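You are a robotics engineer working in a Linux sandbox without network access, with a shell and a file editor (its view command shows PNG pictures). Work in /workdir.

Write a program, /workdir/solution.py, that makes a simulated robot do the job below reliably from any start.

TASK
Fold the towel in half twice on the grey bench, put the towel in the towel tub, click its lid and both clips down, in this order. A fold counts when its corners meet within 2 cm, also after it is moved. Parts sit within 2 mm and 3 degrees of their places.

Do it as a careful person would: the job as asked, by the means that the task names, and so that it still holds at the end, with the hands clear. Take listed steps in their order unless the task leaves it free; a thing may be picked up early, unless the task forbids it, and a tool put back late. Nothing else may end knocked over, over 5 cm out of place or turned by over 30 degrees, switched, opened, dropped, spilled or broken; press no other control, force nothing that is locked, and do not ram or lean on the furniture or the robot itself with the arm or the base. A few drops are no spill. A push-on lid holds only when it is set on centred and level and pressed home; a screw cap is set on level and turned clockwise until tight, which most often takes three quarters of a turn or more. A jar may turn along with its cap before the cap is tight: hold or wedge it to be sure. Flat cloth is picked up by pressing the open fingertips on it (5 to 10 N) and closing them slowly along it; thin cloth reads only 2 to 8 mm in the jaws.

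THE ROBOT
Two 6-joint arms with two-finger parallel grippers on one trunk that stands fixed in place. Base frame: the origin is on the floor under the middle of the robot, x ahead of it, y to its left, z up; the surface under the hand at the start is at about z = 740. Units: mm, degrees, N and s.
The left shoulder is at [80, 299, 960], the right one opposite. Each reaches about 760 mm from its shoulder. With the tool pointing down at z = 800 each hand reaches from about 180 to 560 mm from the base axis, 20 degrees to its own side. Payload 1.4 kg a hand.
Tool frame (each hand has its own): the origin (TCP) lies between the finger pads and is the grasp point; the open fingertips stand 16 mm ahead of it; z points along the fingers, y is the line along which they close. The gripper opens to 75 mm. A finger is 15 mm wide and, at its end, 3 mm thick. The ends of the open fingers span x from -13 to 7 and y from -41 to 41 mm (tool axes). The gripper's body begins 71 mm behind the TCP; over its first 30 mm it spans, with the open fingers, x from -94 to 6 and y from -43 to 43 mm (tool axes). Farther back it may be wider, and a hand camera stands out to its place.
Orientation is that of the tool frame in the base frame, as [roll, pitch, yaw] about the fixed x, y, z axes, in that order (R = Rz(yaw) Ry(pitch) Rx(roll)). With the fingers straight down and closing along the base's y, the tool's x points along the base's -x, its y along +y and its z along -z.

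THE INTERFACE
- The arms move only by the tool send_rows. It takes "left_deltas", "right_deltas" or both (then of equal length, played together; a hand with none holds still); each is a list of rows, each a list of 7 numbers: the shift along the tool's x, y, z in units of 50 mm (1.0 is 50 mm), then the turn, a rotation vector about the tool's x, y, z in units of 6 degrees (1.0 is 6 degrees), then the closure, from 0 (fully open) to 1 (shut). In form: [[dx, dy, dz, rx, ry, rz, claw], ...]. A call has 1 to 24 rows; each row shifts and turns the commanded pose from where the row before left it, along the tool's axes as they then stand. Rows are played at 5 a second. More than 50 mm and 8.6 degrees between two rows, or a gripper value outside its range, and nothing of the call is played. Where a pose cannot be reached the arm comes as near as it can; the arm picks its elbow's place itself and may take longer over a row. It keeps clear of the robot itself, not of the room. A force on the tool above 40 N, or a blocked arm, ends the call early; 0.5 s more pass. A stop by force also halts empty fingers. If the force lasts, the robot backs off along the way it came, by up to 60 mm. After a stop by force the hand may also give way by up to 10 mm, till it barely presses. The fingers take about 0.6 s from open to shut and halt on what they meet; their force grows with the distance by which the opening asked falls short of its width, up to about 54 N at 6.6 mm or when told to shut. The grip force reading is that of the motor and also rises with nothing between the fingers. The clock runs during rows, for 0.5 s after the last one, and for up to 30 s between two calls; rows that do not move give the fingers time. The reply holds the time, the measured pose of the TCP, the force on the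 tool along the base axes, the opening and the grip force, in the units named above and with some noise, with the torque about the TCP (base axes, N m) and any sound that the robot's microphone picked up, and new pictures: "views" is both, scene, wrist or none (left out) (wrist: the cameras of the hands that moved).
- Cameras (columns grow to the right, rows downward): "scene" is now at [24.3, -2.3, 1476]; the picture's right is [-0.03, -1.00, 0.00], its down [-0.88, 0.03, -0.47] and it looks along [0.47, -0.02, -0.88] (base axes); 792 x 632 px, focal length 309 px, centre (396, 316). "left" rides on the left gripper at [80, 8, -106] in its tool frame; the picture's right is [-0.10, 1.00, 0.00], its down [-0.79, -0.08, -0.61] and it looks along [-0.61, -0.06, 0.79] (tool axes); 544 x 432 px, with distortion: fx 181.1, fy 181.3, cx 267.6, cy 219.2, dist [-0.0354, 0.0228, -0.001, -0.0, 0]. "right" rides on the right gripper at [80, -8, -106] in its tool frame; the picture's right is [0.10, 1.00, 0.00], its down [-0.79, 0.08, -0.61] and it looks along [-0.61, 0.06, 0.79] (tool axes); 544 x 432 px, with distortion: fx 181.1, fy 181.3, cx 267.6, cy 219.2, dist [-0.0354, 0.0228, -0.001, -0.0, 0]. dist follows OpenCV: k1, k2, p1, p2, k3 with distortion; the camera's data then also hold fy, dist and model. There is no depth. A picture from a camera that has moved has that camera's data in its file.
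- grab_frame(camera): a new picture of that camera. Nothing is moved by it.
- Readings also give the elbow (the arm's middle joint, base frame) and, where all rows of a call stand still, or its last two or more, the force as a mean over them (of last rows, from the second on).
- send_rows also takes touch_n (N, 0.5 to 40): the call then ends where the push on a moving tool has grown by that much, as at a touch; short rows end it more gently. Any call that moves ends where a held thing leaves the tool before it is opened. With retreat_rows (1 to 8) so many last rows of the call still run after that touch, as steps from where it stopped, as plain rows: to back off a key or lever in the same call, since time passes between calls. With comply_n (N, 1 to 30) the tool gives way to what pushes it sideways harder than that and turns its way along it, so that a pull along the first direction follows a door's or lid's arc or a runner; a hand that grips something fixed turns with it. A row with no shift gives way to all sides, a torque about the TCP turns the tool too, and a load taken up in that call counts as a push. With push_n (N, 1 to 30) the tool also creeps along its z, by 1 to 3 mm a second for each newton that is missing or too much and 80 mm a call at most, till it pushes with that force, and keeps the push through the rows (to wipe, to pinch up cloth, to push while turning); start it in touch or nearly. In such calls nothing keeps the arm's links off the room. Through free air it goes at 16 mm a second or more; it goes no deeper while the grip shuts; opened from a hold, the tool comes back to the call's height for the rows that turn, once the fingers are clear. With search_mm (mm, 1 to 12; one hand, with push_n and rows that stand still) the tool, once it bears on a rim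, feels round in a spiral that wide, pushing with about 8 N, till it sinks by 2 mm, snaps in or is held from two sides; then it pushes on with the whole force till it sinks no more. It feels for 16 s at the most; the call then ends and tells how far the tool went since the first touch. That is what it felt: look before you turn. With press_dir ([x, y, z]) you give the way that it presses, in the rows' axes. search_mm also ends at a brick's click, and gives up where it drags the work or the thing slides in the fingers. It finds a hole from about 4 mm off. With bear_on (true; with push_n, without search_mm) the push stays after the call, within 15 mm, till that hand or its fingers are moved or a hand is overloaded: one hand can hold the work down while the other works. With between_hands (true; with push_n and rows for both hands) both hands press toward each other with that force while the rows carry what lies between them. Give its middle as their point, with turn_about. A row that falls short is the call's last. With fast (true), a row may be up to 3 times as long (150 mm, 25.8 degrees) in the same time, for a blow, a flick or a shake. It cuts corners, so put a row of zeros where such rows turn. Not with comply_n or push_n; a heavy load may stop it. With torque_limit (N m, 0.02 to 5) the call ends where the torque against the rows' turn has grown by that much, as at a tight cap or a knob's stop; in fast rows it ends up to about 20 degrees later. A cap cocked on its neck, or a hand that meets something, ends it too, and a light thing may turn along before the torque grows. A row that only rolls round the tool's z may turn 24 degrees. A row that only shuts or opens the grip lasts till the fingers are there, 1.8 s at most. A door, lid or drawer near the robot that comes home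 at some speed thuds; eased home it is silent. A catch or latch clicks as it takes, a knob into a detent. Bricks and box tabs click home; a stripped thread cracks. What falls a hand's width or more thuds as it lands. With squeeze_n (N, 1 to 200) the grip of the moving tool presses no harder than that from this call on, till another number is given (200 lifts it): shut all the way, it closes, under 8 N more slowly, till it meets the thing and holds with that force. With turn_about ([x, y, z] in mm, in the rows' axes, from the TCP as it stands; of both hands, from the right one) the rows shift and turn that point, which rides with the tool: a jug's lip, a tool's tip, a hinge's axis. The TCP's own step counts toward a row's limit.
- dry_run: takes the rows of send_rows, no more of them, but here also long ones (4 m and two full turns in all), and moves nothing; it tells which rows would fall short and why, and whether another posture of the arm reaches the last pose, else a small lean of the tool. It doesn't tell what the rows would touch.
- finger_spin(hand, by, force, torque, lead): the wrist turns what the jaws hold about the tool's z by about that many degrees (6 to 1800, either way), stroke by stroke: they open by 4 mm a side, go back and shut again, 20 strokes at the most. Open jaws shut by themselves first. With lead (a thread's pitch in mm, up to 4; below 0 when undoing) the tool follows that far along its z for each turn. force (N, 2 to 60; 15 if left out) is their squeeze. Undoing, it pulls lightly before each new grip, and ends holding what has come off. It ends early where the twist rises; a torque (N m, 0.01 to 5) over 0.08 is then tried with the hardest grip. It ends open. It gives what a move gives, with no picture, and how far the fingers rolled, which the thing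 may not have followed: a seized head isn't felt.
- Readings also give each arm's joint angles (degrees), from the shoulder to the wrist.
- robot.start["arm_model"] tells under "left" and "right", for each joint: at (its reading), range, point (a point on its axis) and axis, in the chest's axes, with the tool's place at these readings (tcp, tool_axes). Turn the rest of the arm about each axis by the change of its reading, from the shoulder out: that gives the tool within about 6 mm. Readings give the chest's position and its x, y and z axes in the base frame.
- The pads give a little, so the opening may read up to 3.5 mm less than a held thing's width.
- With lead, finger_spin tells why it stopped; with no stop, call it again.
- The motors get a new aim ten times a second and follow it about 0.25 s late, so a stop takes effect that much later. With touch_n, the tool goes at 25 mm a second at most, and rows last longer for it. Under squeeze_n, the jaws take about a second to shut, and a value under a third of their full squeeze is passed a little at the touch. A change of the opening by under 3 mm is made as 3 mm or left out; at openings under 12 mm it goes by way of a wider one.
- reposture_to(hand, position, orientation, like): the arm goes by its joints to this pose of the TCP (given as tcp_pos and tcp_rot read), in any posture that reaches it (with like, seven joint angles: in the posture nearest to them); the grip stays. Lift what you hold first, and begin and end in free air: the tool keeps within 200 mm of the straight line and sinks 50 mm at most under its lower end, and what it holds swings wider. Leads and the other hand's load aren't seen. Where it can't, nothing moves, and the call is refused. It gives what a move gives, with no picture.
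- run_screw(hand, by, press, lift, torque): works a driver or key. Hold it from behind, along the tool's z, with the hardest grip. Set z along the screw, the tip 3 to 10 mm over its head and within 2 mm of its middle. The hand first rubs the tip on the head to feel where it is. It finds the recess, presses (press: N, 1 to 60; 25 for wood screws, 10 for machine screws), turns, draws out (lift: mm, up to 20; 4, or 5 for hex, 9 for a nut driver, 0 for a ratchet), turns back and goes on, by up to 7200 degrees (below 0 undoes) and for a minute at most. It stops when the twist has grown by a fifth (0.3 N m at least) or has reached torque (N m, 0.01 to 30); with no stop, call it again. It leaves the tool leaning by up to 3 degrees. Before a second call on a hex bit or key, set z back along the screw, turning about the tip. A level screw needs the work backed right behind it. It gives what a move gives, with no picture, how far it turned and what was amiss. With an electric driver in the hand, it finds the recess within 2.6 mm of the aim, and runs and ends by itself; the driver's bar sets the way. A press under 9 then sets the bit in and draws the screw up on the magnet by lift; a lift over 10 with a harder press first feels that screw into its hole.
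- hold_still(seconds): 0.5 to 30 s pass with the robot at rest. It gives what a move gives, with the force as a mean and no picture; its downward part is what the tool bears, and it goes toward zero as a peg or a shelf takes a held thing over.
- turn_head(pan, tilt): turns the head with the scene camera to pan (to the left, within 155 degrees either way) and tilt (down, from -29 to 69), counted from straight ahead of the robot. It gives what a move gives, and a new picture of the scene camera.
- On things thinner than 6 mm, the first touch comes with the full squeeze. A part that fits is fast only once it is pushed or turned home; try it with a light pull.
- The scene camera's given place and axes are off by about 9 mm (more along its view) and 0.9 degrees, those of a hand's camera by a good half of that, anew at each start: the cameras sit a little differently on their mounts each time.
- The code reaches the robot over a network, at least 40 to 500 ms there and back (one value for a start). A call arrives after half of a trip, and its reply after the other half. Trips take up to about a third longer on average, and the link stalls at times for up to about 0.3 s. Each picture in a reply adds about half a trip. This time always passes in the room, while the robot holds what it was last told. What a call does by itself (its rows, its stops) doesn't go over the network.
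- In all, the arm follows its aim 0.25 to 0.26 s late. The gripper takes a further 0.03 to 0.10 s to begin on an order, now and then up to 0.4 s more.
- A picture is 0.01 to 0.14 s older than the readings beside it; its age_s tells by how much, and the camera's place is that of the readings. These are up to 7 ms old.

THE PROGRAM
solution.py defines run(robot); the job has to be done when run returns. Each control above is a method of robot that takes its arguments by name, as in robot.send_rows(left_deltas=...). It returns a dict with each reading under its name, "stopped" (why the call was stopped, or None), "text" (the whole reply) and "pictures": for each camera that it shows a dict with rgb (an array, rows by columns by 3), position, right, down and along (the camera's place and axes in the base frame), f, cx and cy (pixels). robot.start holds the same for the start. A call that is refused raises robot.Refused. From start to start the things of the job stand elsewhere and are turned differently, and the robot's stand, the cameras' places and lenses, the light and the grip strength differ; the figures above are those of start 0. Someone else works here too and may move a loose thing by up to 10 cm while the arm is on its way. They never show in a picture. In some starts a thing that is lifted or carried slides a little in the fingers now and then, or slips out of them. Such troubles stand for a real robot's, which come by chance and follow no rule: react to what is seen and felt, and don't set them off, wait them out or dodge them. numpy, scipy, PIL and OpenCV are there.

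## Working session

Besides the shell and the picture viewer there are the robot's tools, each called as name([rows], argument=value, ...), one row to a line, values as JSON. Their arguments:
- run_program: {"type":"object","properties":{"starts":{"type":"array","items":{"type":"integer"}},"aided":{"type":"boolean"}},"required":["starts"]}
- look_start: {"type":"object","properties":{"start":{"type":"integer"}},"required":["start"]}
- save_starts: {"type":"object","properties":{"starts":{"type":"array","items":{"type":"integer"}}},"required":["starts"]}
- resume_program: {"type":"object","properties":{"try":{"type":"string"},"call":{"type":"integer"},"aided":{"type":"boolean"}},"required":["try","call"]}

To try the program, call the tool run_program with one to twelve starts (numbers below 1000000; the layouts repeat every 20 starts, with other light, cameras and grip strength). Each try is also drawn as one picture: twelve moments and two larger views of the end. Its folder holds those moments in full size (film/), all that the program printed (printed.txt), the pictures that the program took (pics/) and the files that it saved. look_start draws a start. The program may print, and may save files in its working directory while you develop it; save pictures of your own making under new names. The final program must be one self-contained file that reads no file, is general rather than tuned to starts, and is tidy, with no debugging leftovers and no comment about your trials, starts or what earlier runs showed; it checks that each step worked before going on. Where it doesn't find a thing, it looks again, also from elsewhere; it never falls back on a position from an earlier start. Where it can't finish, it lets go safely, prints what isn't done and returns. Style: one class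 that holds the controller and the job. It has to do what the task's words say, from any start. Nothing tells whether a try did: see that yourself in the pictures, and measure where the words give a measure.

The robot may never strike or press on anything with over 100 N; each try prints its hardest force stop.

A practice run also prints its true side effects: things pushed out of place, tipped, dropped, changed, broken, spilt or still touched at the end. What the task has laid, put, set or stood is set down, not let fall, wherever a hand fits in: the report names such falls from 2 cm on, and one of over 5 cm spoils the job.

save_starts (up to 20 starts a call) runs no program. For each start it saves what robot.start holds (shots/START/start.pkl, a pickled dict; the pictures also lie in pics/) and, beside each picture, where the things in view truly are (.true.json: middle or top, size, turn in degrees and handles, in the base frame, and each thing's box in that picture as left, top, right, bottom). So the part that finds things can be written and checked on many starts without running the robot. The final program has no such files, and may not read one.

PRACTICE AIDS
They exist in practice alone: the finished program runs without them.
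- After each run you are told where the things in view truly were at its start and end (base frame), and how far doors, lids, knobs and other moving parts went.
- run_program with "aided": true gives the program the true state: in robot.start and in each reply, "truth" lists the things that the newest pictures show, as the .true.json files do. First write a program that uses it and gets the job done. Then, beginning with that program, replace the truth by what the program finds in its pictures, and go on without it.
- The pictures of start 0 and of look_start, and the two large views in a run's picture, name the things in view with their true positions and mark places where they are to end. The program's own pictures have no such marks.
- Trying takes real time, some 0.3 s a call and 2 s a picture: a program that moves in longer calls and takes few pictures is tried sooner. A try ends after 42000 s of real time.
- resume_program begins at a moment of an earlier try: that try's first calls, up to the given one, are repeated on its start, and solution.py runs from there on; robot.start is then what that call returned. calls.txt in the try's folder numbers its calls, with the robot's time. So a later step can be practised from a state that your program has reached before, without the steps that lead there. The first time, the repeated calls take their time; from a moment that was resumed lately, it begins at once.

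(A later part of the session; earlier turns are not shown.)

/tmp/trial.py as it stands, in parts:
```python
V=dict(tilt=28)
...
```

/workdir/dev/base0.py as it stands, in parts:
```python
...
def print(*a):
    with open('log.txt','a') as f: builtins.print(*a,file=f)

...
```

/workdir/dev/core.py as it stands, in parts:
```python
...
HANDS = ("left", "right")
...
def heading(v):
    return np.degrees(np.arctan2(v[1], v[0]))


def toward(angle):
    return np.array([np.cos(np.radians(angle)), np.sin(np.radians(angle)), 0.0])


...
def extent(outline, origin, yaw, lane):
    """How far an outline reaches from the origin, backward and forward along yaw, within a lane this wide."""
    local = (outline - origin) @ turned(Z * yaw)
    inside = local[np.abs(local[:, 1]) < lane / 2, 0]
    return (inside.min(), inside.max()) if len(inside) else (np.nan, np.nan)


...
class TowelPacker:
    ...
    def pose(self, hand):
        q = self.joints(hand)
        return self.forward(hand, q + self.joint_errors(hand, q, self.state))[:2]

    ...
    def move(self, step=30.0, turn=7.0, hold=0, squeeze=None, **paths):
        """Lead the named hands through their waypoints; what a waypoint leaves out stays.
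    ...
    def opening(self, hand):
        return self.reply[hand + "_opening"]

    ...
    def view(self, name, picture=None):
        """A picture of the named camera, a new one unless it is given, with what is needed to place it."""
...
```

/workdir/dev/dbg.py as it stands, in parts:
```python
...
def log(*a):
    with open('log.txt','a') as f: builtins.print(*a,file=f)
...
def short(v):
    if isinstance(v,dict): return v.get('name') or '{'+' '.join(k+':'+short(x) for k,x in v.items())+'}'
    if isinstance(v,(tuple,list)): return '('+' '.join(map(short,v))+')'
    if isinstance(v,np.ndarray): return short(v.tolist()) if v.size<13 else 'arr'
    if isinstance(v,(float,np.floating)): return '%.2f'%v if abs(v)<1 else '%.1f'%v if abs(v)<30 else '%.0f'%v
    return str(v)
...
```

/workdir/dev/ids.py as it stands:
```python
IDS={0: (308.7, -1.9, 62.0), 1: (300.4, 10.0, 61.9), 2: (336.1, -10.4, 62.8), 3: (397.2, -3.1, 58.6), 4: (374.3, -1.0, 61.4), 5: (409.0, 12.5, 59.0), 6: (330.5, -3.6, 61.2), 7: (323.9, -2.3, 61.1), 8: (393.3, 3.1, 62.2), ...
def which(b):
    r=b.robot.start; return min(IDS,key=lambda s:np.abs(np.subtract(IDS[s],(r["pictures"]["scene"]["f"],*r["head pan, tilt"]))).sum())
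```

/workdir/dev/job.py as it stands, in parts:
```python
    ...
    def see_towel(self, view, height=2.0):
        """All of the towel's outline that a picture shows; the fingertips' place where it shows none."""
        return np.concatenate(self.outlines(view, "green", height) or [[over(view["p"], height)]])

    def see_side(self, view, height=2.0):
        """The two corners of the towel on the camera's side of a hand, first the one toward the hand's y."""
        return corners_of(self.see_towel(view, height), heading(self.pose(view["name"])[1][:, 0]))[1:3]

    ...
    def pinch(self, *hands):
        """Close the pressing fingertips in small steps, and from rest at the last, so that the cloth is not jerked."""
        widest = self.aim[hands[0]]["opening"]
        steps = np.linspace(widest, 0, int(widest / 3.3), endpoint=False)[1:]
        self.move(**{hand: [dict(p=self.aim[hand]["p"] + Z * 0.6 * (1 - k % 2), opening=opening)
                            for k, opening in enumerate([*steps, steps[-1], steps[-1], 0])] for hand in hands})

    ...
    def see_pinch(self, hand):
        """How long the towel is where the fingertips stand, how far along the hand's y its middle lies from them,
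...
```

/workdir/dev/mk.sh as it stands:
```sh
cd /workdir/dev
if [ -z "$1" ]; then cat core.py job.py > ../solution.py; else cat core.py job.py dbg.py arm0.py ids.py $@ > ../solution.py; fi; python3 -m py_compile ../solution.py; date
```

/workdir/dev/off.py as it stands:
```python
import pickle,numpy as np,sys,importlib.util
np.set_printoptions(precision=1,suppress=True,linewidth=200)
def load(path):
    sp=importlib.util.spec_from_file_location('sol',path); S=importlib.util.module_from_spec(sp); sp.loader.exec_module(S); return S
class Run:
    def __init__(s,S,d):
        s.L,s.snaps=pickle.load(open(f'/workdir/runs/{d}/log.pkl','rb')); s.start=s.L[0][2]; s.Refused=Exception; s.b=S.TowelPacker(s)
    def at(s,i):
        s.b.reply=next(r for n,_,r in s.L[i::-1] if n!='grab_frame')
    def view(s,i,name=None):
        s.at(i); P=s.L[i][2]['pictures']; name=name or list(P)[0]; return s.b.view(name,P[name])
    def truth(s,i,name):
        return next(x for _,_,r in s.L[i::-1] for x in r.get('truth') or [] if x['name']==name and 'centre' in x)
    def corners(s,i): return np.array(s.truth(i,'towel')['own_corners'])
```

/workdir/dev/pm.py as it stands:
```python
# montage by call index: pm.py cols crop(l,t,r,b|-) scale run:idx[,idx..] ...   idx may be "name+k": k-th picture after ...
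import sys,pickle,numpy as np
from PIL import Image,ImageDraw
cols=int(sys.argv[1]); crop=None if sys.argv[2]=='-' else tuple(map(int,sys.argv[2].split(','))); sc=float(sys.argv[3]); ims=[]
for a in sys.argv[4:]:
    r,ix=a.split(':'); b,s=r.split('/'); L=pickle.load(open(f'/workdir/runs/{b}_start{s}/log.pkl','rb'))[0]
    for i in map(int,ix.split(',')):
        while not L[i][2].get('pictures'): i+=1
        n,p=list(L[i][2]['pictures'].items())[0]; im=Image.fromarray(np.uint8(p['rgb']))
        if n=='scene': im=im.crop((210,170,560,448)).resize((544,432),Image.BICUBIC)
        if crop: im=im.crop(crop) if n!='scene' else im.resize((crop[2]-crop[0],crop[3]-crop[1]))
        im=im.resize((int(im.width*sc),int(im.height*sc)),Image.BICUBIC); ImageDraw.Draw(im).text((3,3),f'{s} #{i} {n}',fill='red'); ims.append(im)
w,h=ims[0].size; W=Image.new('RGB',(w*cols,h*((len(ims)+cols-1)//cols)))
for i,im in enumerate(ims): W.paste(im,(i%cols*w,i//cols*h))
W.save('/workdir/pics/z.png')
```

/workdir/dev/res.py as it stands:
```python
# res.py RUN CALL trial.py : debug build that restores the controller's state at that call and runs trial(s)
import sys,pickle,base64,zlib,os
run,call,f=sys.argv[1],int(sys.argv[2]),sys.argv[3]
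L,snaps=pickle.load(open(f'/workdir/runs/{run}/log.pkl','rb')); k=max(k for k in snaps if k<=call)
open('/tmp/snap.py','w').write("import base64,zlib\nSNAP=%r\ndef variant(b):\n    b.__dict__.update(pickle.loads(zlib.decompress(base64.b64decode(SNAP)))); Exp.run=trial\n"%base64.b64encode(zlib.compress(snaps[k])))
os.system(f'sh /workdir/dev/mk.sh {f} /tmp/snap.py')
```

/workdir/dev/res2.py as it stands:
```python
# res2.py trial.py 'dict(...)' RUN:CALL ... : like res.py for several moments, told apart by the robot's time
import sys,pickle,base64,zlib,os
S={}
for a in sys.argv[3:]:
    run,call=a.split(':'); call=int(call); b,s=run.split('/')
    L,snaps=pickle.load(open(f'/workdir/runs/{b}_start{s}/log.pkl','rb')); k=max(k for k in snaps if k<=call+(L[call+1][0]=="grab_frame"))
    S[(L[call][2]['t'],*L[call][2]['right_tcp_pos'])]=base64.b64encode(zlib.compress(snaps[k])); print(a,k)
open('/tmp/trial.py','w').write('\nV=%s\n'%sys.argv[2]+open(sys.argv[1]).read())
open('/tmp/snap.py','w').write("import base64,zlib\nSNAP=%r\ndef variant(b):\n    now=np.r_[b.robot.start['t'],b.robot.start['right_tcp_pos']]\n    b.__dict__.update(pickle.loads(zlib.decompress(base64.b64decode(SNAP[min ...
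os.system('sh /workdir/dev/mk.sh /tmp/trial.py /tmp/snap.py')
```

resume_program(try="052_start234", call=15, aided=true)

```text
start 234: the program ran to its end; ended at 58 s after 12 calls; force stops 0; side effects: none; picture: runs/058_start234/film.png
truly, at the start (base frame, mm): towel middle [414.0, -149.0, 742.0], its own corners [[266.0, -321.0, 743.0], [546.0, -330.0, 741.0], [569.0, 21.0, 741.0], [274.0, 32.0, 741.0]], 94% lying open; grey bench top [519.0, 300.0, 740.0], turned -90.0 degrees; towel tub top [643.0, 203.0, 744.0], turned -171.0 degrees; towel tub middle [643.0, 203.0, 769.0], turned -171.0 degrees; blue tub lid middle [380.0, 209.0, 758.0], turned -91.0 degrees; left tub clip middle [383.0, 341.0, 754.0], turned to 99.9 degrees (shut 0.0, open 100.0); right tub clip middle [378.0, 76.0, 754.0], turned to 99.9 degrees (shut 0.0, open 100.0); crumpled t-shirt middle [422.0, 495.0, 770.0], its own corners (two of the hem, then the upper outer ends) [[345.0, 515.0, 742.0], [411.0, 466.0, 744.0], [410.0, 409.0, 741.0], [367.0, 584.0, 741.0]], the middle of its top edge [521.0, 470.0, 749.0], 18% lying open
truly, at the end (base frame, mm): towel middle [405.0, -188.0, 742.0], its own corners [[330.0, -364.0, 744.0], [339.0, -366.0, 739.0], [347.0, -8.0, 741.0], [338.0, -7.0, 742.0]], 50% lying open; towel tub middle [643.0, 203.0, 769.0], turned -171.0 degrees; blue tub lid middle [380.0, 209.0, 758.0], turned -91.0 degrees; right tub clip middle [378.0, 76.0, 754.0], turned to 99.9 degrees (shut 0.0, open 100.0); mailer leaflet middle [668.0, -60.0, 503.0], turned -90.0 degrees; picking board middle [439.0, -155.0, 374.0], turned -90.0 degrees
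truly, parts that move: left tub clip turns from 0 (shut) to 100 (open) degrees: 99.9 at the start, 99.9 to 99.9 on the way, 99.9 at the end; right tub clip turns from 0 (shut) to 100 (open) degrees: 99.9 at the start, 99.9 to 99.9 on the way, 99.9 at the end
{left:32 right:6.2}
hang d 20 34 right (-20.0 2.0 2.0) left (-34 -1.0 4.0) len 354 356 top 905.0
laid d 10 12 right (-8.0 2.0 5.0) left (-12.0 1.0 0.00) len 357 358 top 771.0
free d 10 9 right (-9.0 2.0 5.0) left (-9.0 1.0 1.0) len 357 358 top 755.0
```

```bash
cd /workdir/dev && python3 res2.py t_v2.py 'dict(tilt=0)' 048/202:17 053/244:15 053/250:15 052/234:15 053/253:24 052/230:17 >/dev/null
```

```text
(no output)
```

resume_program(try="053_start250", call=15, aided=true)

```text
start 250: the program ran to its end; ended at 67 s after 12 calls; force stops 0; side effects: none; picture: runs/059_start250/film.png
truly, at the start (base frame, mm): towel middle [401.0, -167.0, 742.0], its own corners [[258.0, -343.0, 743.0], [539.0, -343.0, 741.0], [550.0, 8.0, 741.0], [255.0, 10.0, 741.0]], 93% lying open; grey bench top [469.0, 300.0, 740.0], turned -90.0 degrees; towel tub top [584.0, 193.0, 744.0], turned 93.0 degrees; towel tub middle [584.0, 193.0, 769.0], turned 93.0 degrees; blue tub lid middle [340.0, 162.0, 758.0], turned -87.0 degrees; crumpled t-shirt middle [372.0, 495.0, 770.0], its own corners (two of the hem, then the upper outer ends) [[295.0, 515.0, 742.0], [361.0, 466.0, 744.0], [360.0, 409.0, 741.0], [317.0, 584.0, 741.0]], the middle of its top edge [471.0, 470.0, 749.0], 18% lying open; right tub clip middle [347.0, 30.0, 754.0], turned to 99.9 degrees (shut 0.0, open 100.0); left tub clip middle [334.0, 294.0, 754.0], turned to 99.9 degrees (shut 0.0, open 100.0); folded orange t-shirt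 middle [372.0, 785.0, 771.0], turned -89.0 degrees; folded orange t-shirt middle [381.0, 778.0, 750.0], turned -91.0 degrees
truly, at the end (base frame, mm): towel middle [408.0, -191.0, 743.0], its own corners [[345.0, -372.0, 742.0], [363.0, -372.0, 738.0], [333.0, -16.0, 741.0], [326.0, -17.0, 742.0]], 50% lying open; towel tub top [584.0, 193.0, 744.0], turned 93.0 degrees; towel tub middle [584.0, 193.0, 769.0], turned 93.0 degrees; blue tub lid middle [340.0, 162.0, 758.0], turned -87.0 degrees; right tub clip middle [347.0, 30.0, 754.0], turned to 99.9 degrees (shut 0.0, open 100.0); mailer leaflet middle [618.0, -60.0, 503.0], turned -90.0 degrees; left tub clip middle [334.0, 294.0, 754.0], turned to 99.9 degrees (shut 0.0, open 100.0)
truly, parts that move: right tub clip turns from 0 (shut) to 100 (open) degrees: 99.9 at the start, 99.9 to 99.9 on the way, 99.9 at the end; left tub clip turns from 0 (shut) to 100 (open) degrees: 99.9 at the start, 99.9 to 99.9 on the way, 99.9 at the end
{left:6.0 right:24.4}
hang d 51 4 right (-51 0.00 5.0) left (-4.0 0.00 0.00) len 355 353 top 905.0
laid d 17 7 right (-17.0 0.00 3.0) left (-7.0 0.00 1.0) len 357 357 top 769.0
free d 18 7 right (-18.0 0.00 4.0) left (-7.0 -1.0 1.0) len 356 357 top 759.0
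```

```bash
cd /workdir/dev && python3 pm.py 5 172,120,372,320 1.6 056/202:1,4,7 058/234:1,4 057/250:2,5,8 059/250:5,8 053/250:17,24 052/222:20 053/242:19 053/240:16
```

```text
(no output)
```

View /workdir/pics/z.png

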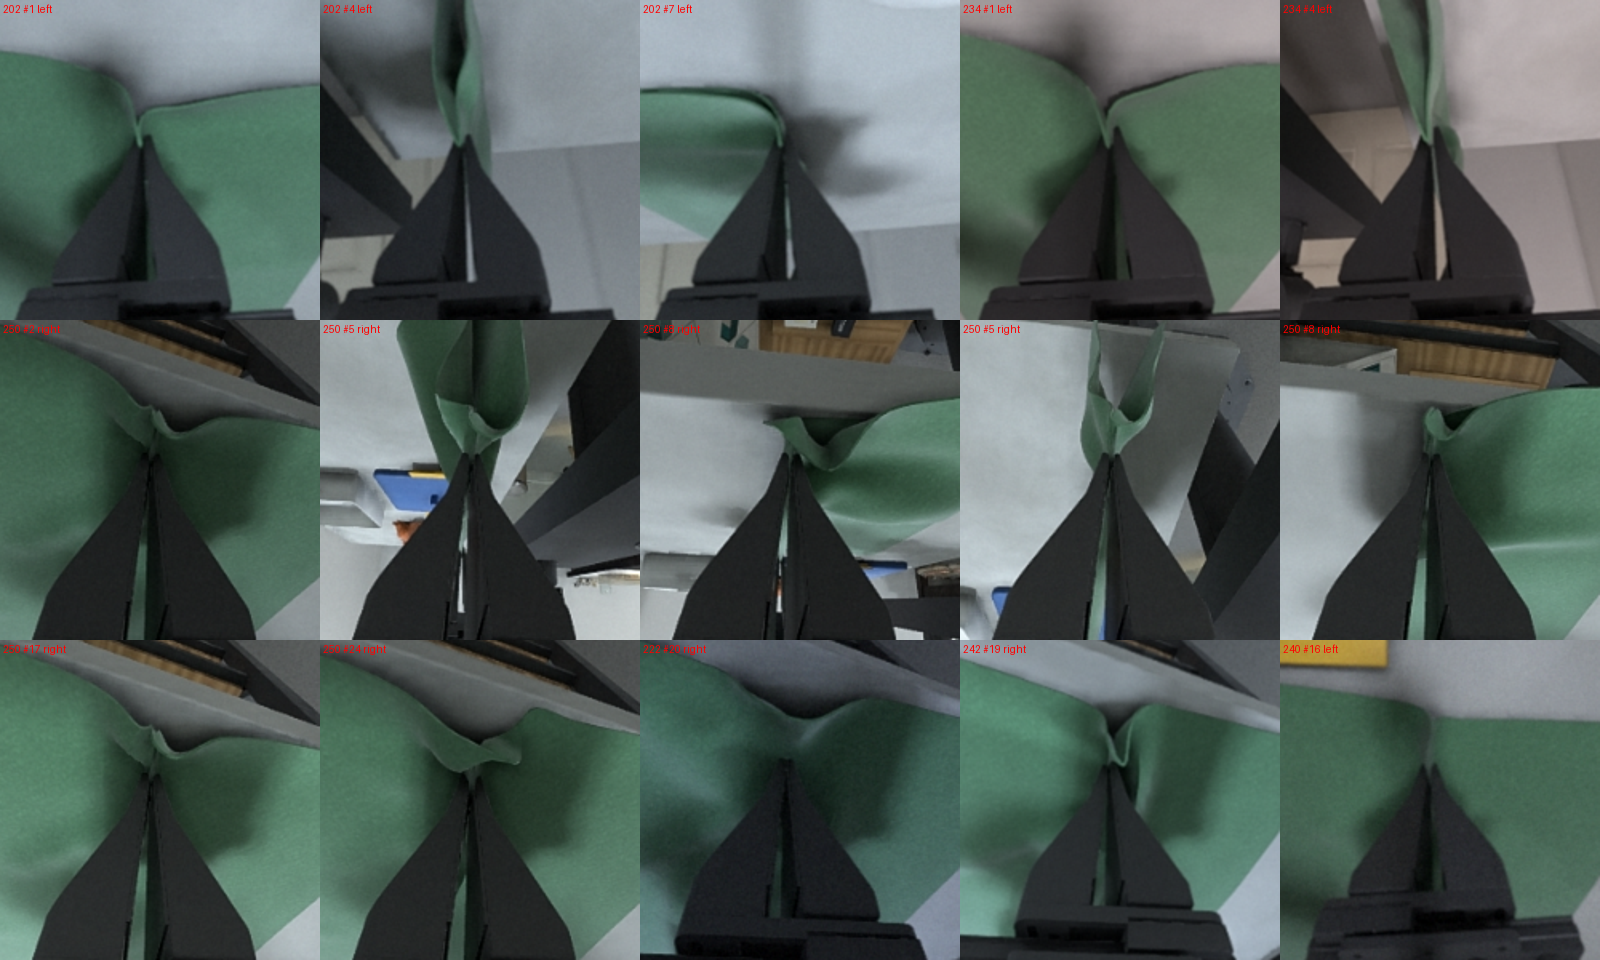

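```bash
cd /workdir/dev && cat > t_v3.py <<'EOF'
def trial(s):
    steps = np.linspace(39, 0, int(39 / 3.3), endpoint=False)[1:]; P={h:s.aim[h]['p'] for h in HANDS}
    for k,o in enumerate([*steps,steps[-1],0]):
        s.move(**{h:dict(p=P[h]+Z*0.6*(1-k%2),opening=o) for h in HANDS})
        print(k,'%.0f'%o,*[short((*s.see_pinch(h),s.opening(h))) for h in HANDS])
EOF
sed -n 14,24p ../runs/052_start234/log.txt | cut -c1-150; python3 res2.py t_v3.py 'dict()' 052/234:12 >/dev/null
```

```text
#8 t24 r29 drag_towel  r(410 -286 70) e2 o75.0 | 
#9 t29 r33 hover  l(427 -14.5 53) e3 o38.1 r(430 -288 53) e2 o39.0 | 
    see_side (left 296)
    see_side (right 294)
#12 t34 r42 press  l(440 -19.5 1.6) e3 o37.8 r(442 -289 2.7) e3 o39.0 | 
    see_side (left 293)
    see_pinch (left (298 0.25 3.6) 38)
    see_side (right 294)
    see_pinch (right (294 0.57 3.6) 39)
#15 t39 r67 pinch  l(443 -19.4 1.9) e3 o1.8 r(443 -290 2.8) e2 o1.8 | d 259 259 359 358 x444 c0(312 -330 744) c3(308 29.0 741) top 769
    see_side (left 257)
```

resume_program(try="052_start234", call=12, aided=true)

```text
start 234: the program ran to its end; ended at 69 s after 37 calls; force stops 0; side effects: hand towel is still touched; picture: runs/060_start234/film.png
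truly, at the start (base frame, mm): towel middle [414.0, -149.0, 742.0], its own corners [[266.0, -321.0, 743.0], [546.0, -330.0, 741.0], [569.0, 21.0, 741.0], [274.0, 32.0, 741.0]], 94% lying open; grey bench top [519.0, 300.0, 740.0], turned -90.0 degrees; towel tub top [643.0, 203.0, 744.0], turned -171.0 degrees; towel tub middle [643.0, 203.0, 769.0], turned -171.0 degrees; blue tub lid middle [380.0, 209.0, 758.0], turned -91.0 degrees; left tub clip middle [383.0, 341.0, 754.0], turned to 99.9 degrees (shut 0.0, open 100.0); right tub clip middle [378.0, 76.0, 754.0], turned to 99.9 degrees (shut 0.0, open 100.0); crumpled t-shirt middle [422.0, 495.0, 770.0], its own corners (two of the hem, then the upper outer ends) [[345.0, 515.0, 742.0], [411.0, 466.0, 744.0], [410.0, 409.0, 741.0], [367.0, 584.0, 741.0]], the middle of its top edge [521.0, 470.0, 749.0], 18% lying open
truly, at the end (base frame, mm): towel middle [438.0, -151.0, 742.0], its own corners [[312.0, -329.0, 744.0], [571.0, -329.0, 741.0], [565.0, 28.0, 741.0], [307.0, 29.0, 741.0]], 87% lying open; grey bench top [519.0, 300.0, 740.0], turned -90.0 degrees; towel tub top [643.0, 203.0, 744.0], turned -171.0 degrees; towel tub middle [643.0, 203.0, 769.0], turned -171.0 degrees; blue tub lid middle [380.0, 209.0, 758.0], turned -91.0 degrees; right tub clip middle [378.0, 76.0, 754.0], turned to 99.9 degrees (shut 0.0, open 100.0); left tub clip middle [383.0, 341.0, 754.0], turned to 99.9 degrees (shut 0.0, open 100.0); picking board middle [439.0, -155.0, 374.0], turned -90.0 degrees
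truly, parts that move: left tub clip turns from 0 (shut) to 100 (open) degrees: 99.9 at the start, 99.9 to 99.9 on the way, 99.9 at the end; right tub clip turns from 0 (shut) to 100 (open) degrees: 99.9 at the start, 99.9 to 99.9 on the way, 99.9 at the end
0 35 (296 -0.53 4.6 34) (292 0.18 3.8 34)
1 32 (295 -1.4 5.2 31) (290 0.01 5.0 31)
2 28 (291 -1.5 8.4 27.0) (286 -0.09 7.1 27.6)
3 25 (288 -2.1 16.7 24.0) (282 -0.15 8.1 23.7)
4 21 (283 -2.0 26.0 20.4) (280 0.08 8.1 21.0)
5 18 (278 -2.4 37 16.5) (274 -0.19 7.2 16.2)
6 14 (275 -2.4 44 13.8) (272 0.03 6.3 13.2)
7 11 (273 -0.94 45 9.0) (268 -0.15 5.2 10.5)
8 7 (266 -0.31 47 6.3) (262 -0.30 4.0 6.6)
9 4 (265 -1.2 41 3.6) (260 -0.45 5.5 3.6)
10 4 (265 -1.2 42 3.9) (260 -0.45 5.5 3.6)
11 0 (264 -1.7 36 2.1) (259 -0.86 5.6 1.8)
```

```bash
cd /workdir/dev && python3 pm.py 6 182,110,362,290 1.48 060/234:2,5,8,11,14,17,20,23,26,29,32,35,3,6,9,12,15,18,21,24,27,30,33,36
```

```text
(no output)
```

View /workdir/pics/z.png

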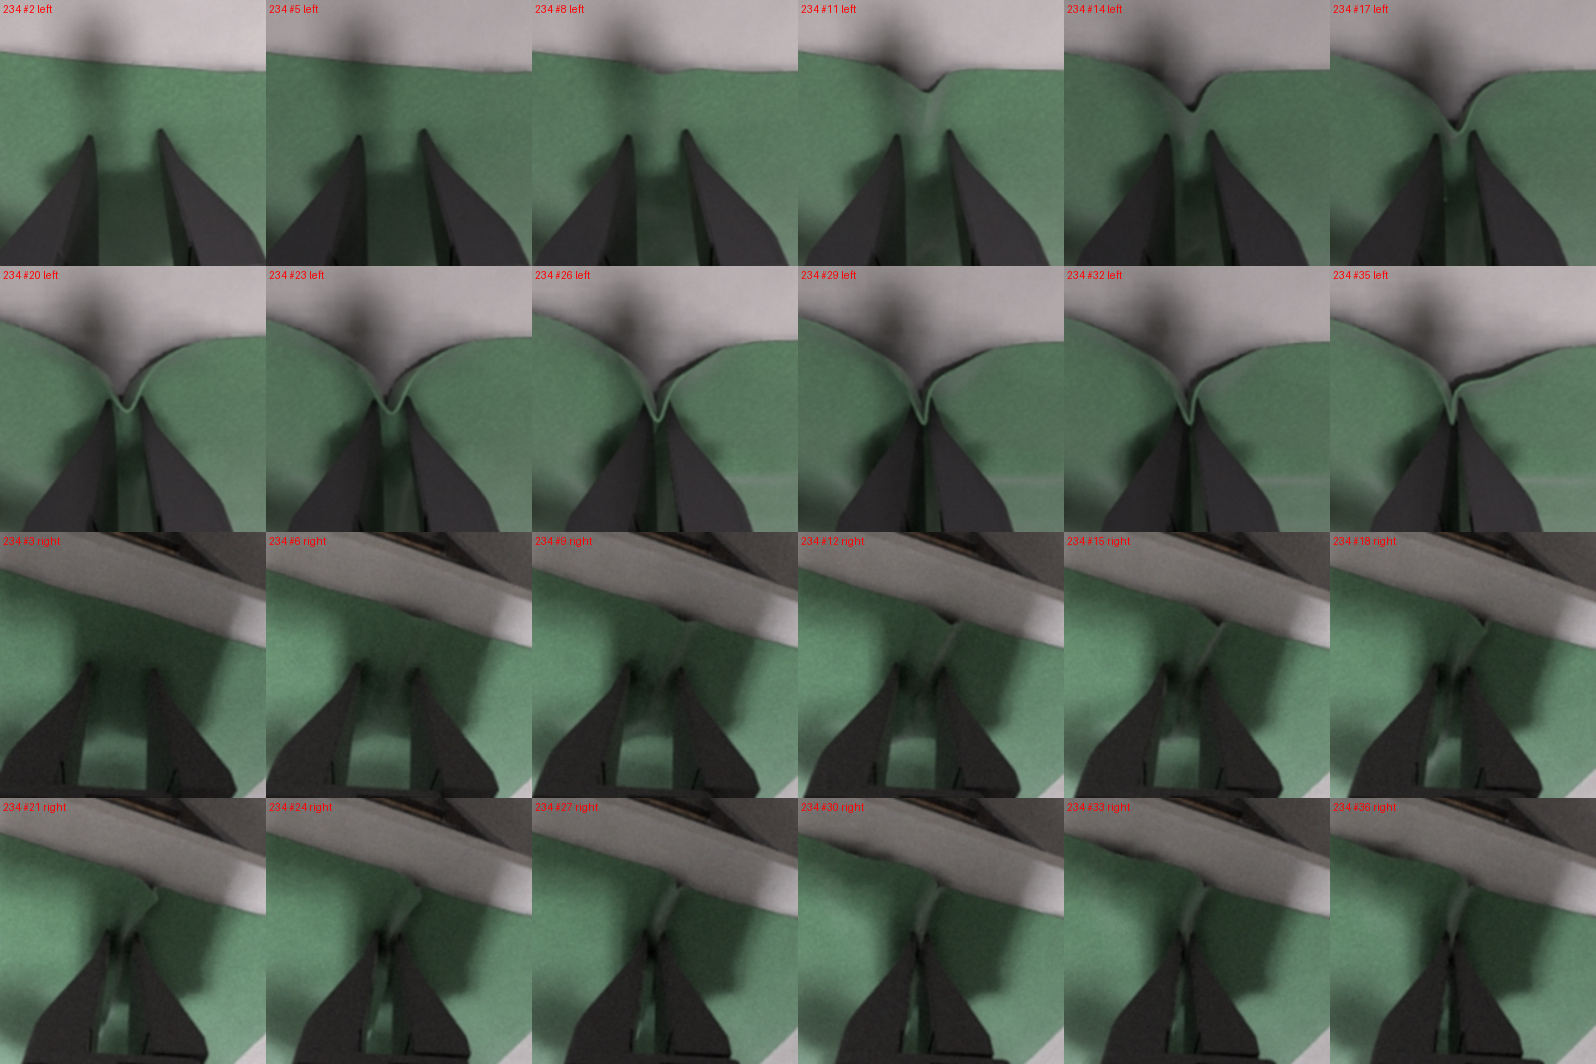

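```bash
cd /workdir/dev && cat > t_v4.py <<'EOF'
def trial(s):
    print(*[short((*s.see_pinch(h),s.opening(h))) for h in HANDS])
    for h in V['order']:
        s.pinch(*h); print(*[short((*s.see_pinch(h),s.opening(h))) for h in HANDS])
EOF
for r in 048_start202 053_start244 052_start230 053_start242 048_start203 053_start250; do grep -B8 -m1 " pinch  " ../runs/$r/log.txt | grep "^#" | tail -2 | cut -c1-30 | tr '\n' ' '; echo $r; done;  python3 res2.py t_v4.py 'dict(order=(["right"],["left"]))' 052/234:12 048/202:15 053/244:12 053/242:15 053/250:12 >/dev/null
```

```text
#15 t32 r46 press  l(360 -69 - #17 t42 r82 pinch  l(360 -69 - 048_start202
#12 t29 r34 press  l(419 -23.3 #15 t36 r69 pinch  l(420 -22.5 053_start244
#15 t33 r56 press  l(420 -43 2 #17 t43 r103 pinch  l(422 -41  052_start230
#15 t32 r53 press  l(358 -68 - #17 t37 r82 pinch  l(359 -67 - 053_start242
#15 t36 r48 press  l(410 -70 1 #18 t41 r67 pinch  l(410 -70 1 048_start203
#12 t35 r42 press  l(421 -38 1 #15 t46 r97 pinch  l(422 -36 1 053_start250
```

resume_program(try="052_start234", call=12, aided=true)

```text
start 234: the program ran to its end; ended at 47 s after 9 calls; force stops 0; side effects: hand towel is still touched; picture: runs/061_start234/film.png
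truly, at the start (base frame, mm): towel middle [414.0, -149.0, 742.0], its own corners [[266.0, -321.0, 743.0], [546.0, -330.0, 741.0], [569.0, 21.0, 741.0], [274.0, 32.0, 741.0]], 94% lying open; grey bench top [519.0, 300.0, 740.0], turned -90.0 degrees; towel tub top [643.0, 203.0, 744.0], turned -171.0 degrees; towel tub middle [643.0, 203.0, 769.0], turned -171.0 degrees; blue tub lid middle [380.0, 209.0, 758.0], turned -91.0 degrees; left tub clip middle [383.0, 341.0, 754.0], turned to 99.9 degrees (shut 0.0, open 100.0); right tub clip middle [378.0, 76.0, 754.0], turned to 99.9 degrees (shut 0.0, open 100.0); crumpled t-shirt middle [422.0, 495.0, 770.0], its own corners (two of the hem, then the upper outer ends) [[345.0, 515.0, 742.0], [411.0, 466.0, 744.0], [410.0, 409.0, 741.0], [367.0, 584.0, 741.0]], the middle of its top edge [521.0, 470.0, 749.0], 18% lying open
truly, at the end (base frame, mm): towel middle [439.0, -152.0, 742.0], its own corners [[312.0, -330.0, 743.0], [569.0, -331.0, 741.0], [568.0, 28.0, 741.0], [308.0, 28.0, 741.0]], 88% lying open; grey bench top [519.0, 300.0, 740.0], turned -90.0 degrees; towel tub middle [643.0, 203.0, 769.0], turned -171.0 degrees; blue tub lid middle [380.0, 209.0, 758.0], turned -91.0 degrees; right tub clip middle [378.0, 76.0, 754.0], turned to 99.9 degrees (shut 0.0, open 100.0); left tub clip middle [383.0, 341.0, 754.0], turned to 99.9 degrees (shut 0.0, open 100.0); picking board middle [439.0, -155.0, 374.0], turned -90.0 degrees
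truly, parts that move: left tub clip turns from 0 (shut) to 100 (open) degrees: 99.9 at the start, 99.9 to 99.9 on the way, 99.9 at the end; right tub clip turns from 0 (shut) to 100 (open) degrees: 99.9 at the start, 99.9 to 99.9 on the way, 99.9 at the end
(298 0.29 3.3 38) (294 0.57 3.6 39)
(297 0.06 -1.0 38) (260 0.76 15.4 1.8)
(265 -1.6 34 1.8) (257 -0.67 8.3 1.8)
```

resume_program(try="048_start202", call=15, aided=true)

```text
start 202: the program ran to its end; ended at 43 s after 9 calls; force stops 0; side effects: hand towel is still touched; picture: runs/062_start202/film.png
truly, at the start (base frame, mm): towel middle [339.0, -205.0, 742.0], its own corners [[197.0, -382.0, 743.0], [477.0, -381.0, 741.0], [488.0, -30.0, 741.0], [193.0, -29.0, 741.0]], 95% lying open; grey bench top [419.0, 250.0, 740.0], turned -90.0 degrees; towel tub top [569.0, 120.0, 744.0], turned 92.0 degrees; towel tub middle [569.0, 120.0, 769.0], turned 92.0 degrees; blue tub lid middle [284.0, 181.0, 758.0], turned -87.0 degrees; crumpled t-shirt middle [322.0, 445.0, 770.0], its own corners (two of the hem, then the upper outer ends) [[245.0, 465.0, 742.0], [311.0, 416.0, 744.0], [310.0, 359.0, 741.0], [267.0, 534.0, 741.0]], the middle of its top edge [421.0, 420.0, 749.0], 18% lying open; left tub clip middle [278.0, 313.0, 754.0], turned to 99.9 degrees (shut 0.0, open 100.0); right tub clip middle [290.0, 49.0, 754.0], turned to 99.9 degrees (shut 0.0, open 100.0); folded orange t-shirt middle [322.0, 735.0, 771.0], turned -89.0 degrees; folded orange t-shirt middle [331.0, 728.0, 750.0], turned -91.0 degrees
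truly, at the end (base frame, mm): towel middle [368.0, -213.0, 742.0], its own corners [[259.0, -396.0, 743.0], [504.0, -386.0, 741.0], [486.0, -27.0, 741.0], [228.0, -40.0, 741.0]], 85% lying open; grey bench top [419.0, 250.0, 740.0], turned -90.0 degrees; towel tub top [569.0, 120.0, 744.0], turned 92.0 degrees; towel tub middle [569.0, 120.0, 769.0], turned 92.0 degrees; blue tub lid middle [284.0, 181.0, 758.0], turned -87.0 degrees; right tub clip middle [290.0, 49.0, 754.0], turned to 99.9 degrees (shut 0.0, open 100.0); left tub clip middle [278.0, 313.0, 754.0], turned to 99.9 degrees (shut 0.0, open 100.0)
truly, parts that move: left tub clip turns from 0 (shut) to 100 (open) degrees: 99.9 at the start, 99.9 to 99.9 on the way, 99.9 at the end; right tub clip turns from 0 (shut) to 100 (open) degrees: 99.9 at the start, 99.9 to 99.9 on the way, 99.9 at the end
(299 0.75 4.4 38) (295 -0.12 3.8 39)
(296 0.80 -3.7 38) (252 -9.2 19.4 1.4)
(262 -1.1 22.2 2.1) (251 -10.3 13.7 1.4)
```

resume_program(try="053_start244", call=12, aided=true)

```text
start 244: the program ran to its end; ended at 40 s after 9 calls; force stops 0; side effects: hand towel is still touched; picture: runs/063_start244/film.png
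truly, at the start (base frame, mm): towel middle [389.0, -155.0, 742.0], its own corners [[247.0, -332.0, 743.0], [527.0, -331.0, 741.0], [538.0, 20.0, 741.0], [243.0, 21.0, 741.0]], 95% lying open; grey bench top [469.0, 300.0, 740.0], turned -90.0 degrees; towel tub top [599.0, 161.0, 744.0], turned 96.0 degrees; towel tub middle [599.0, 161.0, 769.0], turned 96.0 degrees; blue tub lid middle [336.0, 170.0, 758.0], turned -86.0 degrees; crumpled t-shirt middle [372.0, 495.0, 770.0], its own corners (two of the hem, then the upper outer ends) [[295.0, 515.0, 742.0], [361.0, 466.0, 744.0], [360.0, 409.0, 741.0], [317.0, 584.0, 741.0]], the middle of its top edge [471.0, 470.0, 749.0], 18% lying open; right tub clip middle [345.0, 38.0, 754.0], turned to 99.9 degrees (shut 0.0, open 100.0); left tub clip middle [328.0, 303.0, 754.0], turned to 99.9 degrees (shut 0.0, open 100.0); folded orange t-shirt middle [372.0, 785.0, 771.0], turned -89.0 degrees; folded orange t-shirt middle [381.0, 778.0, 750.0], turned -91.0 degrees
truly, at the end (base frame, mm): towel middle [414.0, -158.0, 742.0], its own corners [[296.0, -342.0, 743.0], [552.0, -331.0, 741.0], [531.0, 27.0, 741.0], [277.0, 15.0, 741.0]], 88% lying open; grey bench top [469.0, 300.0, 740.0], turned -90.0 degrees; towel tub middle [599.0, 161.0, 769.0], turned 96.0 degrees; blue tub lid middle [336.0, 170.0, 758.0], turned -86.0 degrees; right tub clip middle [345.0, 38.0, 754.0], turned to 99.9 degrees (shut 0.0, open 100.0); left tub clip middle [328.0, 303.0, 754.0], turned to 99.9 degrees (shut 0.0, open 100.0)
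truly, parts that move: right tub clip turns from 0 (shut) to 100 (open) degrees: 99.9 at the start, 99.9 to 99.9 on the way, 99.9 at the end; left tub clip turns from 0 (shut) to 100 (open) degrees: 99.9 at the start, 99.9 to 99.9 on the way, 99.9 at the end
(299 0.88 5.0 39) (295 0.16 3.7 39)
(297 1.1 -0.26 39) (260 1.1 14.4 1.9)
(261 0.05 25.2 1.9) (258 -0.60 7.9 1.9)
```

```bash
cd /workdir/dev && cat > p5.py <<'EOF'
# hem profile after each pinch with a notch
import sys,re,glob,pickle,numpy as np
from off import *
S=load('/workdir/dev/cur.py'); rows=[]
for d in sorted(glob.glob('/workdir/runs/0[3-9]?_start*')):
    b=int(d.split('/')[-1][:3])
    if b<42 or not glob.glob(d+'/log.pkl'): continue
    txt=open(d+'/log.txt').read()
    if ' park ' not in txt[:40]: continue
    R=Run(S,d.split('/')[-1]); L=R.L; B=R.b
    for n,(k,line) in enumerate(re.findall(r'#(\d+) t\d+ r\d+ pinch (.*)',txt)):
        k=int(k)
        if b==54 and n>2: continue
        for h in('left','right'):
            if ' %s('%h[0] not in line.split('|')[0]: continue
            i=min(i for i,(nm,kw,r) in enumerate(L) if nm=='grab_frame' and kw['camera']==h and i>k)
            B.__dict__.update(pickle.loads(R.snaps[max(j for j in R.snaps if j<=i)])); v=R.view(i)
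            tip,Rr=B.pose(h); ht=tip[2]-741; c=B.see_side(v,ht); o=B.see_towel(v,ht); al=S.heading(c[0]-c[1]); ins=(c.mean(0)-tip)@S.toward(al+90)
            prof=ins-np.array([S.extent(o,tip+S.toward(al)*q,al+90,3)[1] for q in range(-36,37,4)])
            if np.nanmax(prof)>14 and B.opening(h)>1.5: rows.append((h,d[-12:-9]+'/'+d[-3:],i,n,ins,prof))
for r in sorted(rows,key=lambda r:r[0]): print(r[0][0],'%s:%d'%r[1:3],r[3],'%.0f |'%r[4],' '.join('%3.0f'%x for x in r[5]))
EOF
cat core.py job.py > cur.py; python3 p5.py
```

```text
l 047/187:18 0 38 |  -6  -4  -3  -2  -1   0   3   5  10  18  15  14  13  12  11   9   9   8   7
l 048/202:18 0 44 |   4   5   6   7   8  10  13  18  28  24  23  22  21  20  19  18  17  16  14
l 048/203:19 0 48 |   7   7   8   8   9  10  11  14  20  23  20  19  17  16  15  14  13  13  12
l 048/205:22 0 42 |  10  11  12  12   9   8   8   8  10  12  14  14  14  13  13  12  12  11  10
l 052/230:18 0 43 |   7   7   8   9  11  13  16  21  28  22  21  20  20  19  18  17  15  14  13
l 052/230:42 1 43 |   3   4   5   6   8  10  14  18  24  27  25  24  24  22  21  18  17  15  14
l 052/234:16 0 47 |   8   9  10  12  15  18  22  29  30  26  23  21  20  18  17  15  13  11  11
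l 053/242:18 0 41 |   4   5   6   6   8  10  13  18  26  21  19  18  17  16  15  14  13  12  11
l 053/244:16 0 43 |   3   4   5   6   7   8  10  13  22  22  20  19  18  17  16  15  14  13  12
l 053/253:25 1 47 |   8  10  11  12  13  16  20  27  37  31  28  27  26  24  22  21  19  17  16
l 053/253:84 3 45 |  29  28  28  28  27   3   3   3   4   9   9   8   7   7   6   6   6   6   6
l 053/253:113 4 43 |  40  39  40  40  40  40  41  40 nan nan  41  41  41  41  41  41  41  10   9
l 053/253:143 5 44 |  43  43  43  43  43  43  44  37  10  15  13  11   9   8   7   6   5   6   5
l 054/262:20 0 35 |   4   5   5   6   7   8  10  13  20  20  17  16  14  13  12  12  11  10   9
l 054/262:53 1 4 |   1  12  22  29  34  37  39  41 nan nan nan nan nan nan nan nan nan  35  34
l 054/264:16 0 43 |   6   6   7   7   9  12  14  20  27  23  22  21  20  19  17  16  14  13  12
l 054/264:44 1 19 |  22  21  21  21  21  20   0   1   5   7   7   6   6   6   6   5   5   4   3
l 054/264:70 2 18 |  27  26  26  26  26  26  -2   0   5   5   4   5   4   4   3   2   2   1   1
l 054/273:16 0 35 |   5   6   6   7   8   9  11  14  22  21  18  17  16  15  13  11  11  10  10
r 052/222:49 1 41 |   3   3   4   4   5   6   8  10  13  18  20  25  18  16  15  14   8   6   5
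r 052/222:63 2 47 |   3   3   4   4   5   6   9  12  15  18  20  25  21  19  19  17  14   9   6
r 052/222:71 3 49 |   3   3   3   3   4   4   4   6   7   8  10  11  14  14   8   6   5   4   4
r 053/250:17 0 42 |   5   6   7   9  10  13  16  17  18  22  25  22  18  14  12  10   9   9   8
r 053/250:24 1 42 |   7   8  10  12  14  17  18  19  20  21  20  13   5   3   2   2   3   3   3
r 053/250:31 2 42 |   7   8  10  12  15  17  19  20  22  22  19  13   6   2   2   2   3   3   3
r 053/250:38 3 43 |   7   9  10  12  15  17  20  21  22  20  18  13   6   3   2   3   4   4   4
r 053/250:61 4 38 |  10  12  14  16  19  21  25  26  25  22  16  11   4   3   3   3   4   4   4
r 053/250:73 5 43 |   7   9  11  13  14  17  19  21  22  21  20  14   6   3   3   3   3   4   4
r 053/250:84 6 46 |   7   9  11  13  15  17  19  20  22  20  18  12   4   2   2   2   3   3   2
```

```bash
cd /workdir/dev; ls; wc -l core.py job.py; cat mk.sh; cat v1.py
```

```text
a1.py
a10.py
a11.py
a2.py
a3.py
a4.py
a5.py
a6.py
a7.py
a8.py
a9.py
arm0.py
b1.py
b2.py
b3.py
b4.py
b5.py
base0.py
base1.py
bm.py
c.py
cl.py
clean_030.py
core.py
core_013.py
core_017.py
core_018.py
core_019.py
core_020.py
core_025.py
core_028.py
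core_029.py
core_032.py
core_034.py
core_035.py
core_042.py
core_047.py
core_048.py
core_052.py
core_053.py
core_old.py
cur.py
d1.py
d2.py
d3.py
dbg.py
e1.py
e2.py
e3.py
e4.py
e5.py
e6.py
e7.py
e8.py
e9.py
ed.py
exp.py
f1.py
f2.py
f3.py
f4.py
f5.py
f6.py
f7.py
fake.py
fb.py
g1.py
g2.py
g3.py
g4.py
g5.py
g6.py
go.sh
grip.pkl
h1.py
h2.py
ids.py
job.py
job_013.py
job_017.py
job_018.py
job_019.py
job_020.py
job_025.py
job_028.py
job_029.py
job_032.py
job_034.py
job_035.py
job_042.py
job_047.py
job_048.py
job_052.py
job_053.py
kin.py
lid.py
log.txt
m1.py
m2.py
m3.py
mk.sh
mock.py
mont.py
mv.py
mv2.py
n2.py
n3.py
n4.py
n5.py
n6.py
n7.py
n8.py
n9.py
off.py
p1.py
p2.py
p3.py
p4.py
p5.py
pl.sh
pm.py
poses.pkl
pp.py
q1.py
r1.py
rel.py
res.py
res2.py
sl.sh
sm.py
smoke.py
smoke2.py
st.py
t1.py
t2.py
t3.py
t_f1.py
t_f2.py
t_l1.py
t_n1.py
t_n2.py
t_pat.py
t_taut.py
t_v1.py
t_v2.py
t_v3.py
t_v4.py
tw.sh
v1.py
v2.py
v3.py
v4.py
v5.py
v6.py
vis.py
w1.py
  594 core.py
  667 job.py
 1261 total
cd /workdir/dev
if [ -z "$1" ]; then cat core.py job.py > ../solution.py; else cat core.py job.py dbg.py arm0.py ids.py $@ > ../solution.py; fi; python3 -m py_compile ../solution.py; date
def variant(b):
    Exp.EXTRA={'lay_packet':['right'],'second_fold':['right']}
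    if STOP: Exp.put_lid_on=Exp.close_clips=Exp.return_tub=lambda s:0
STOP=0
```

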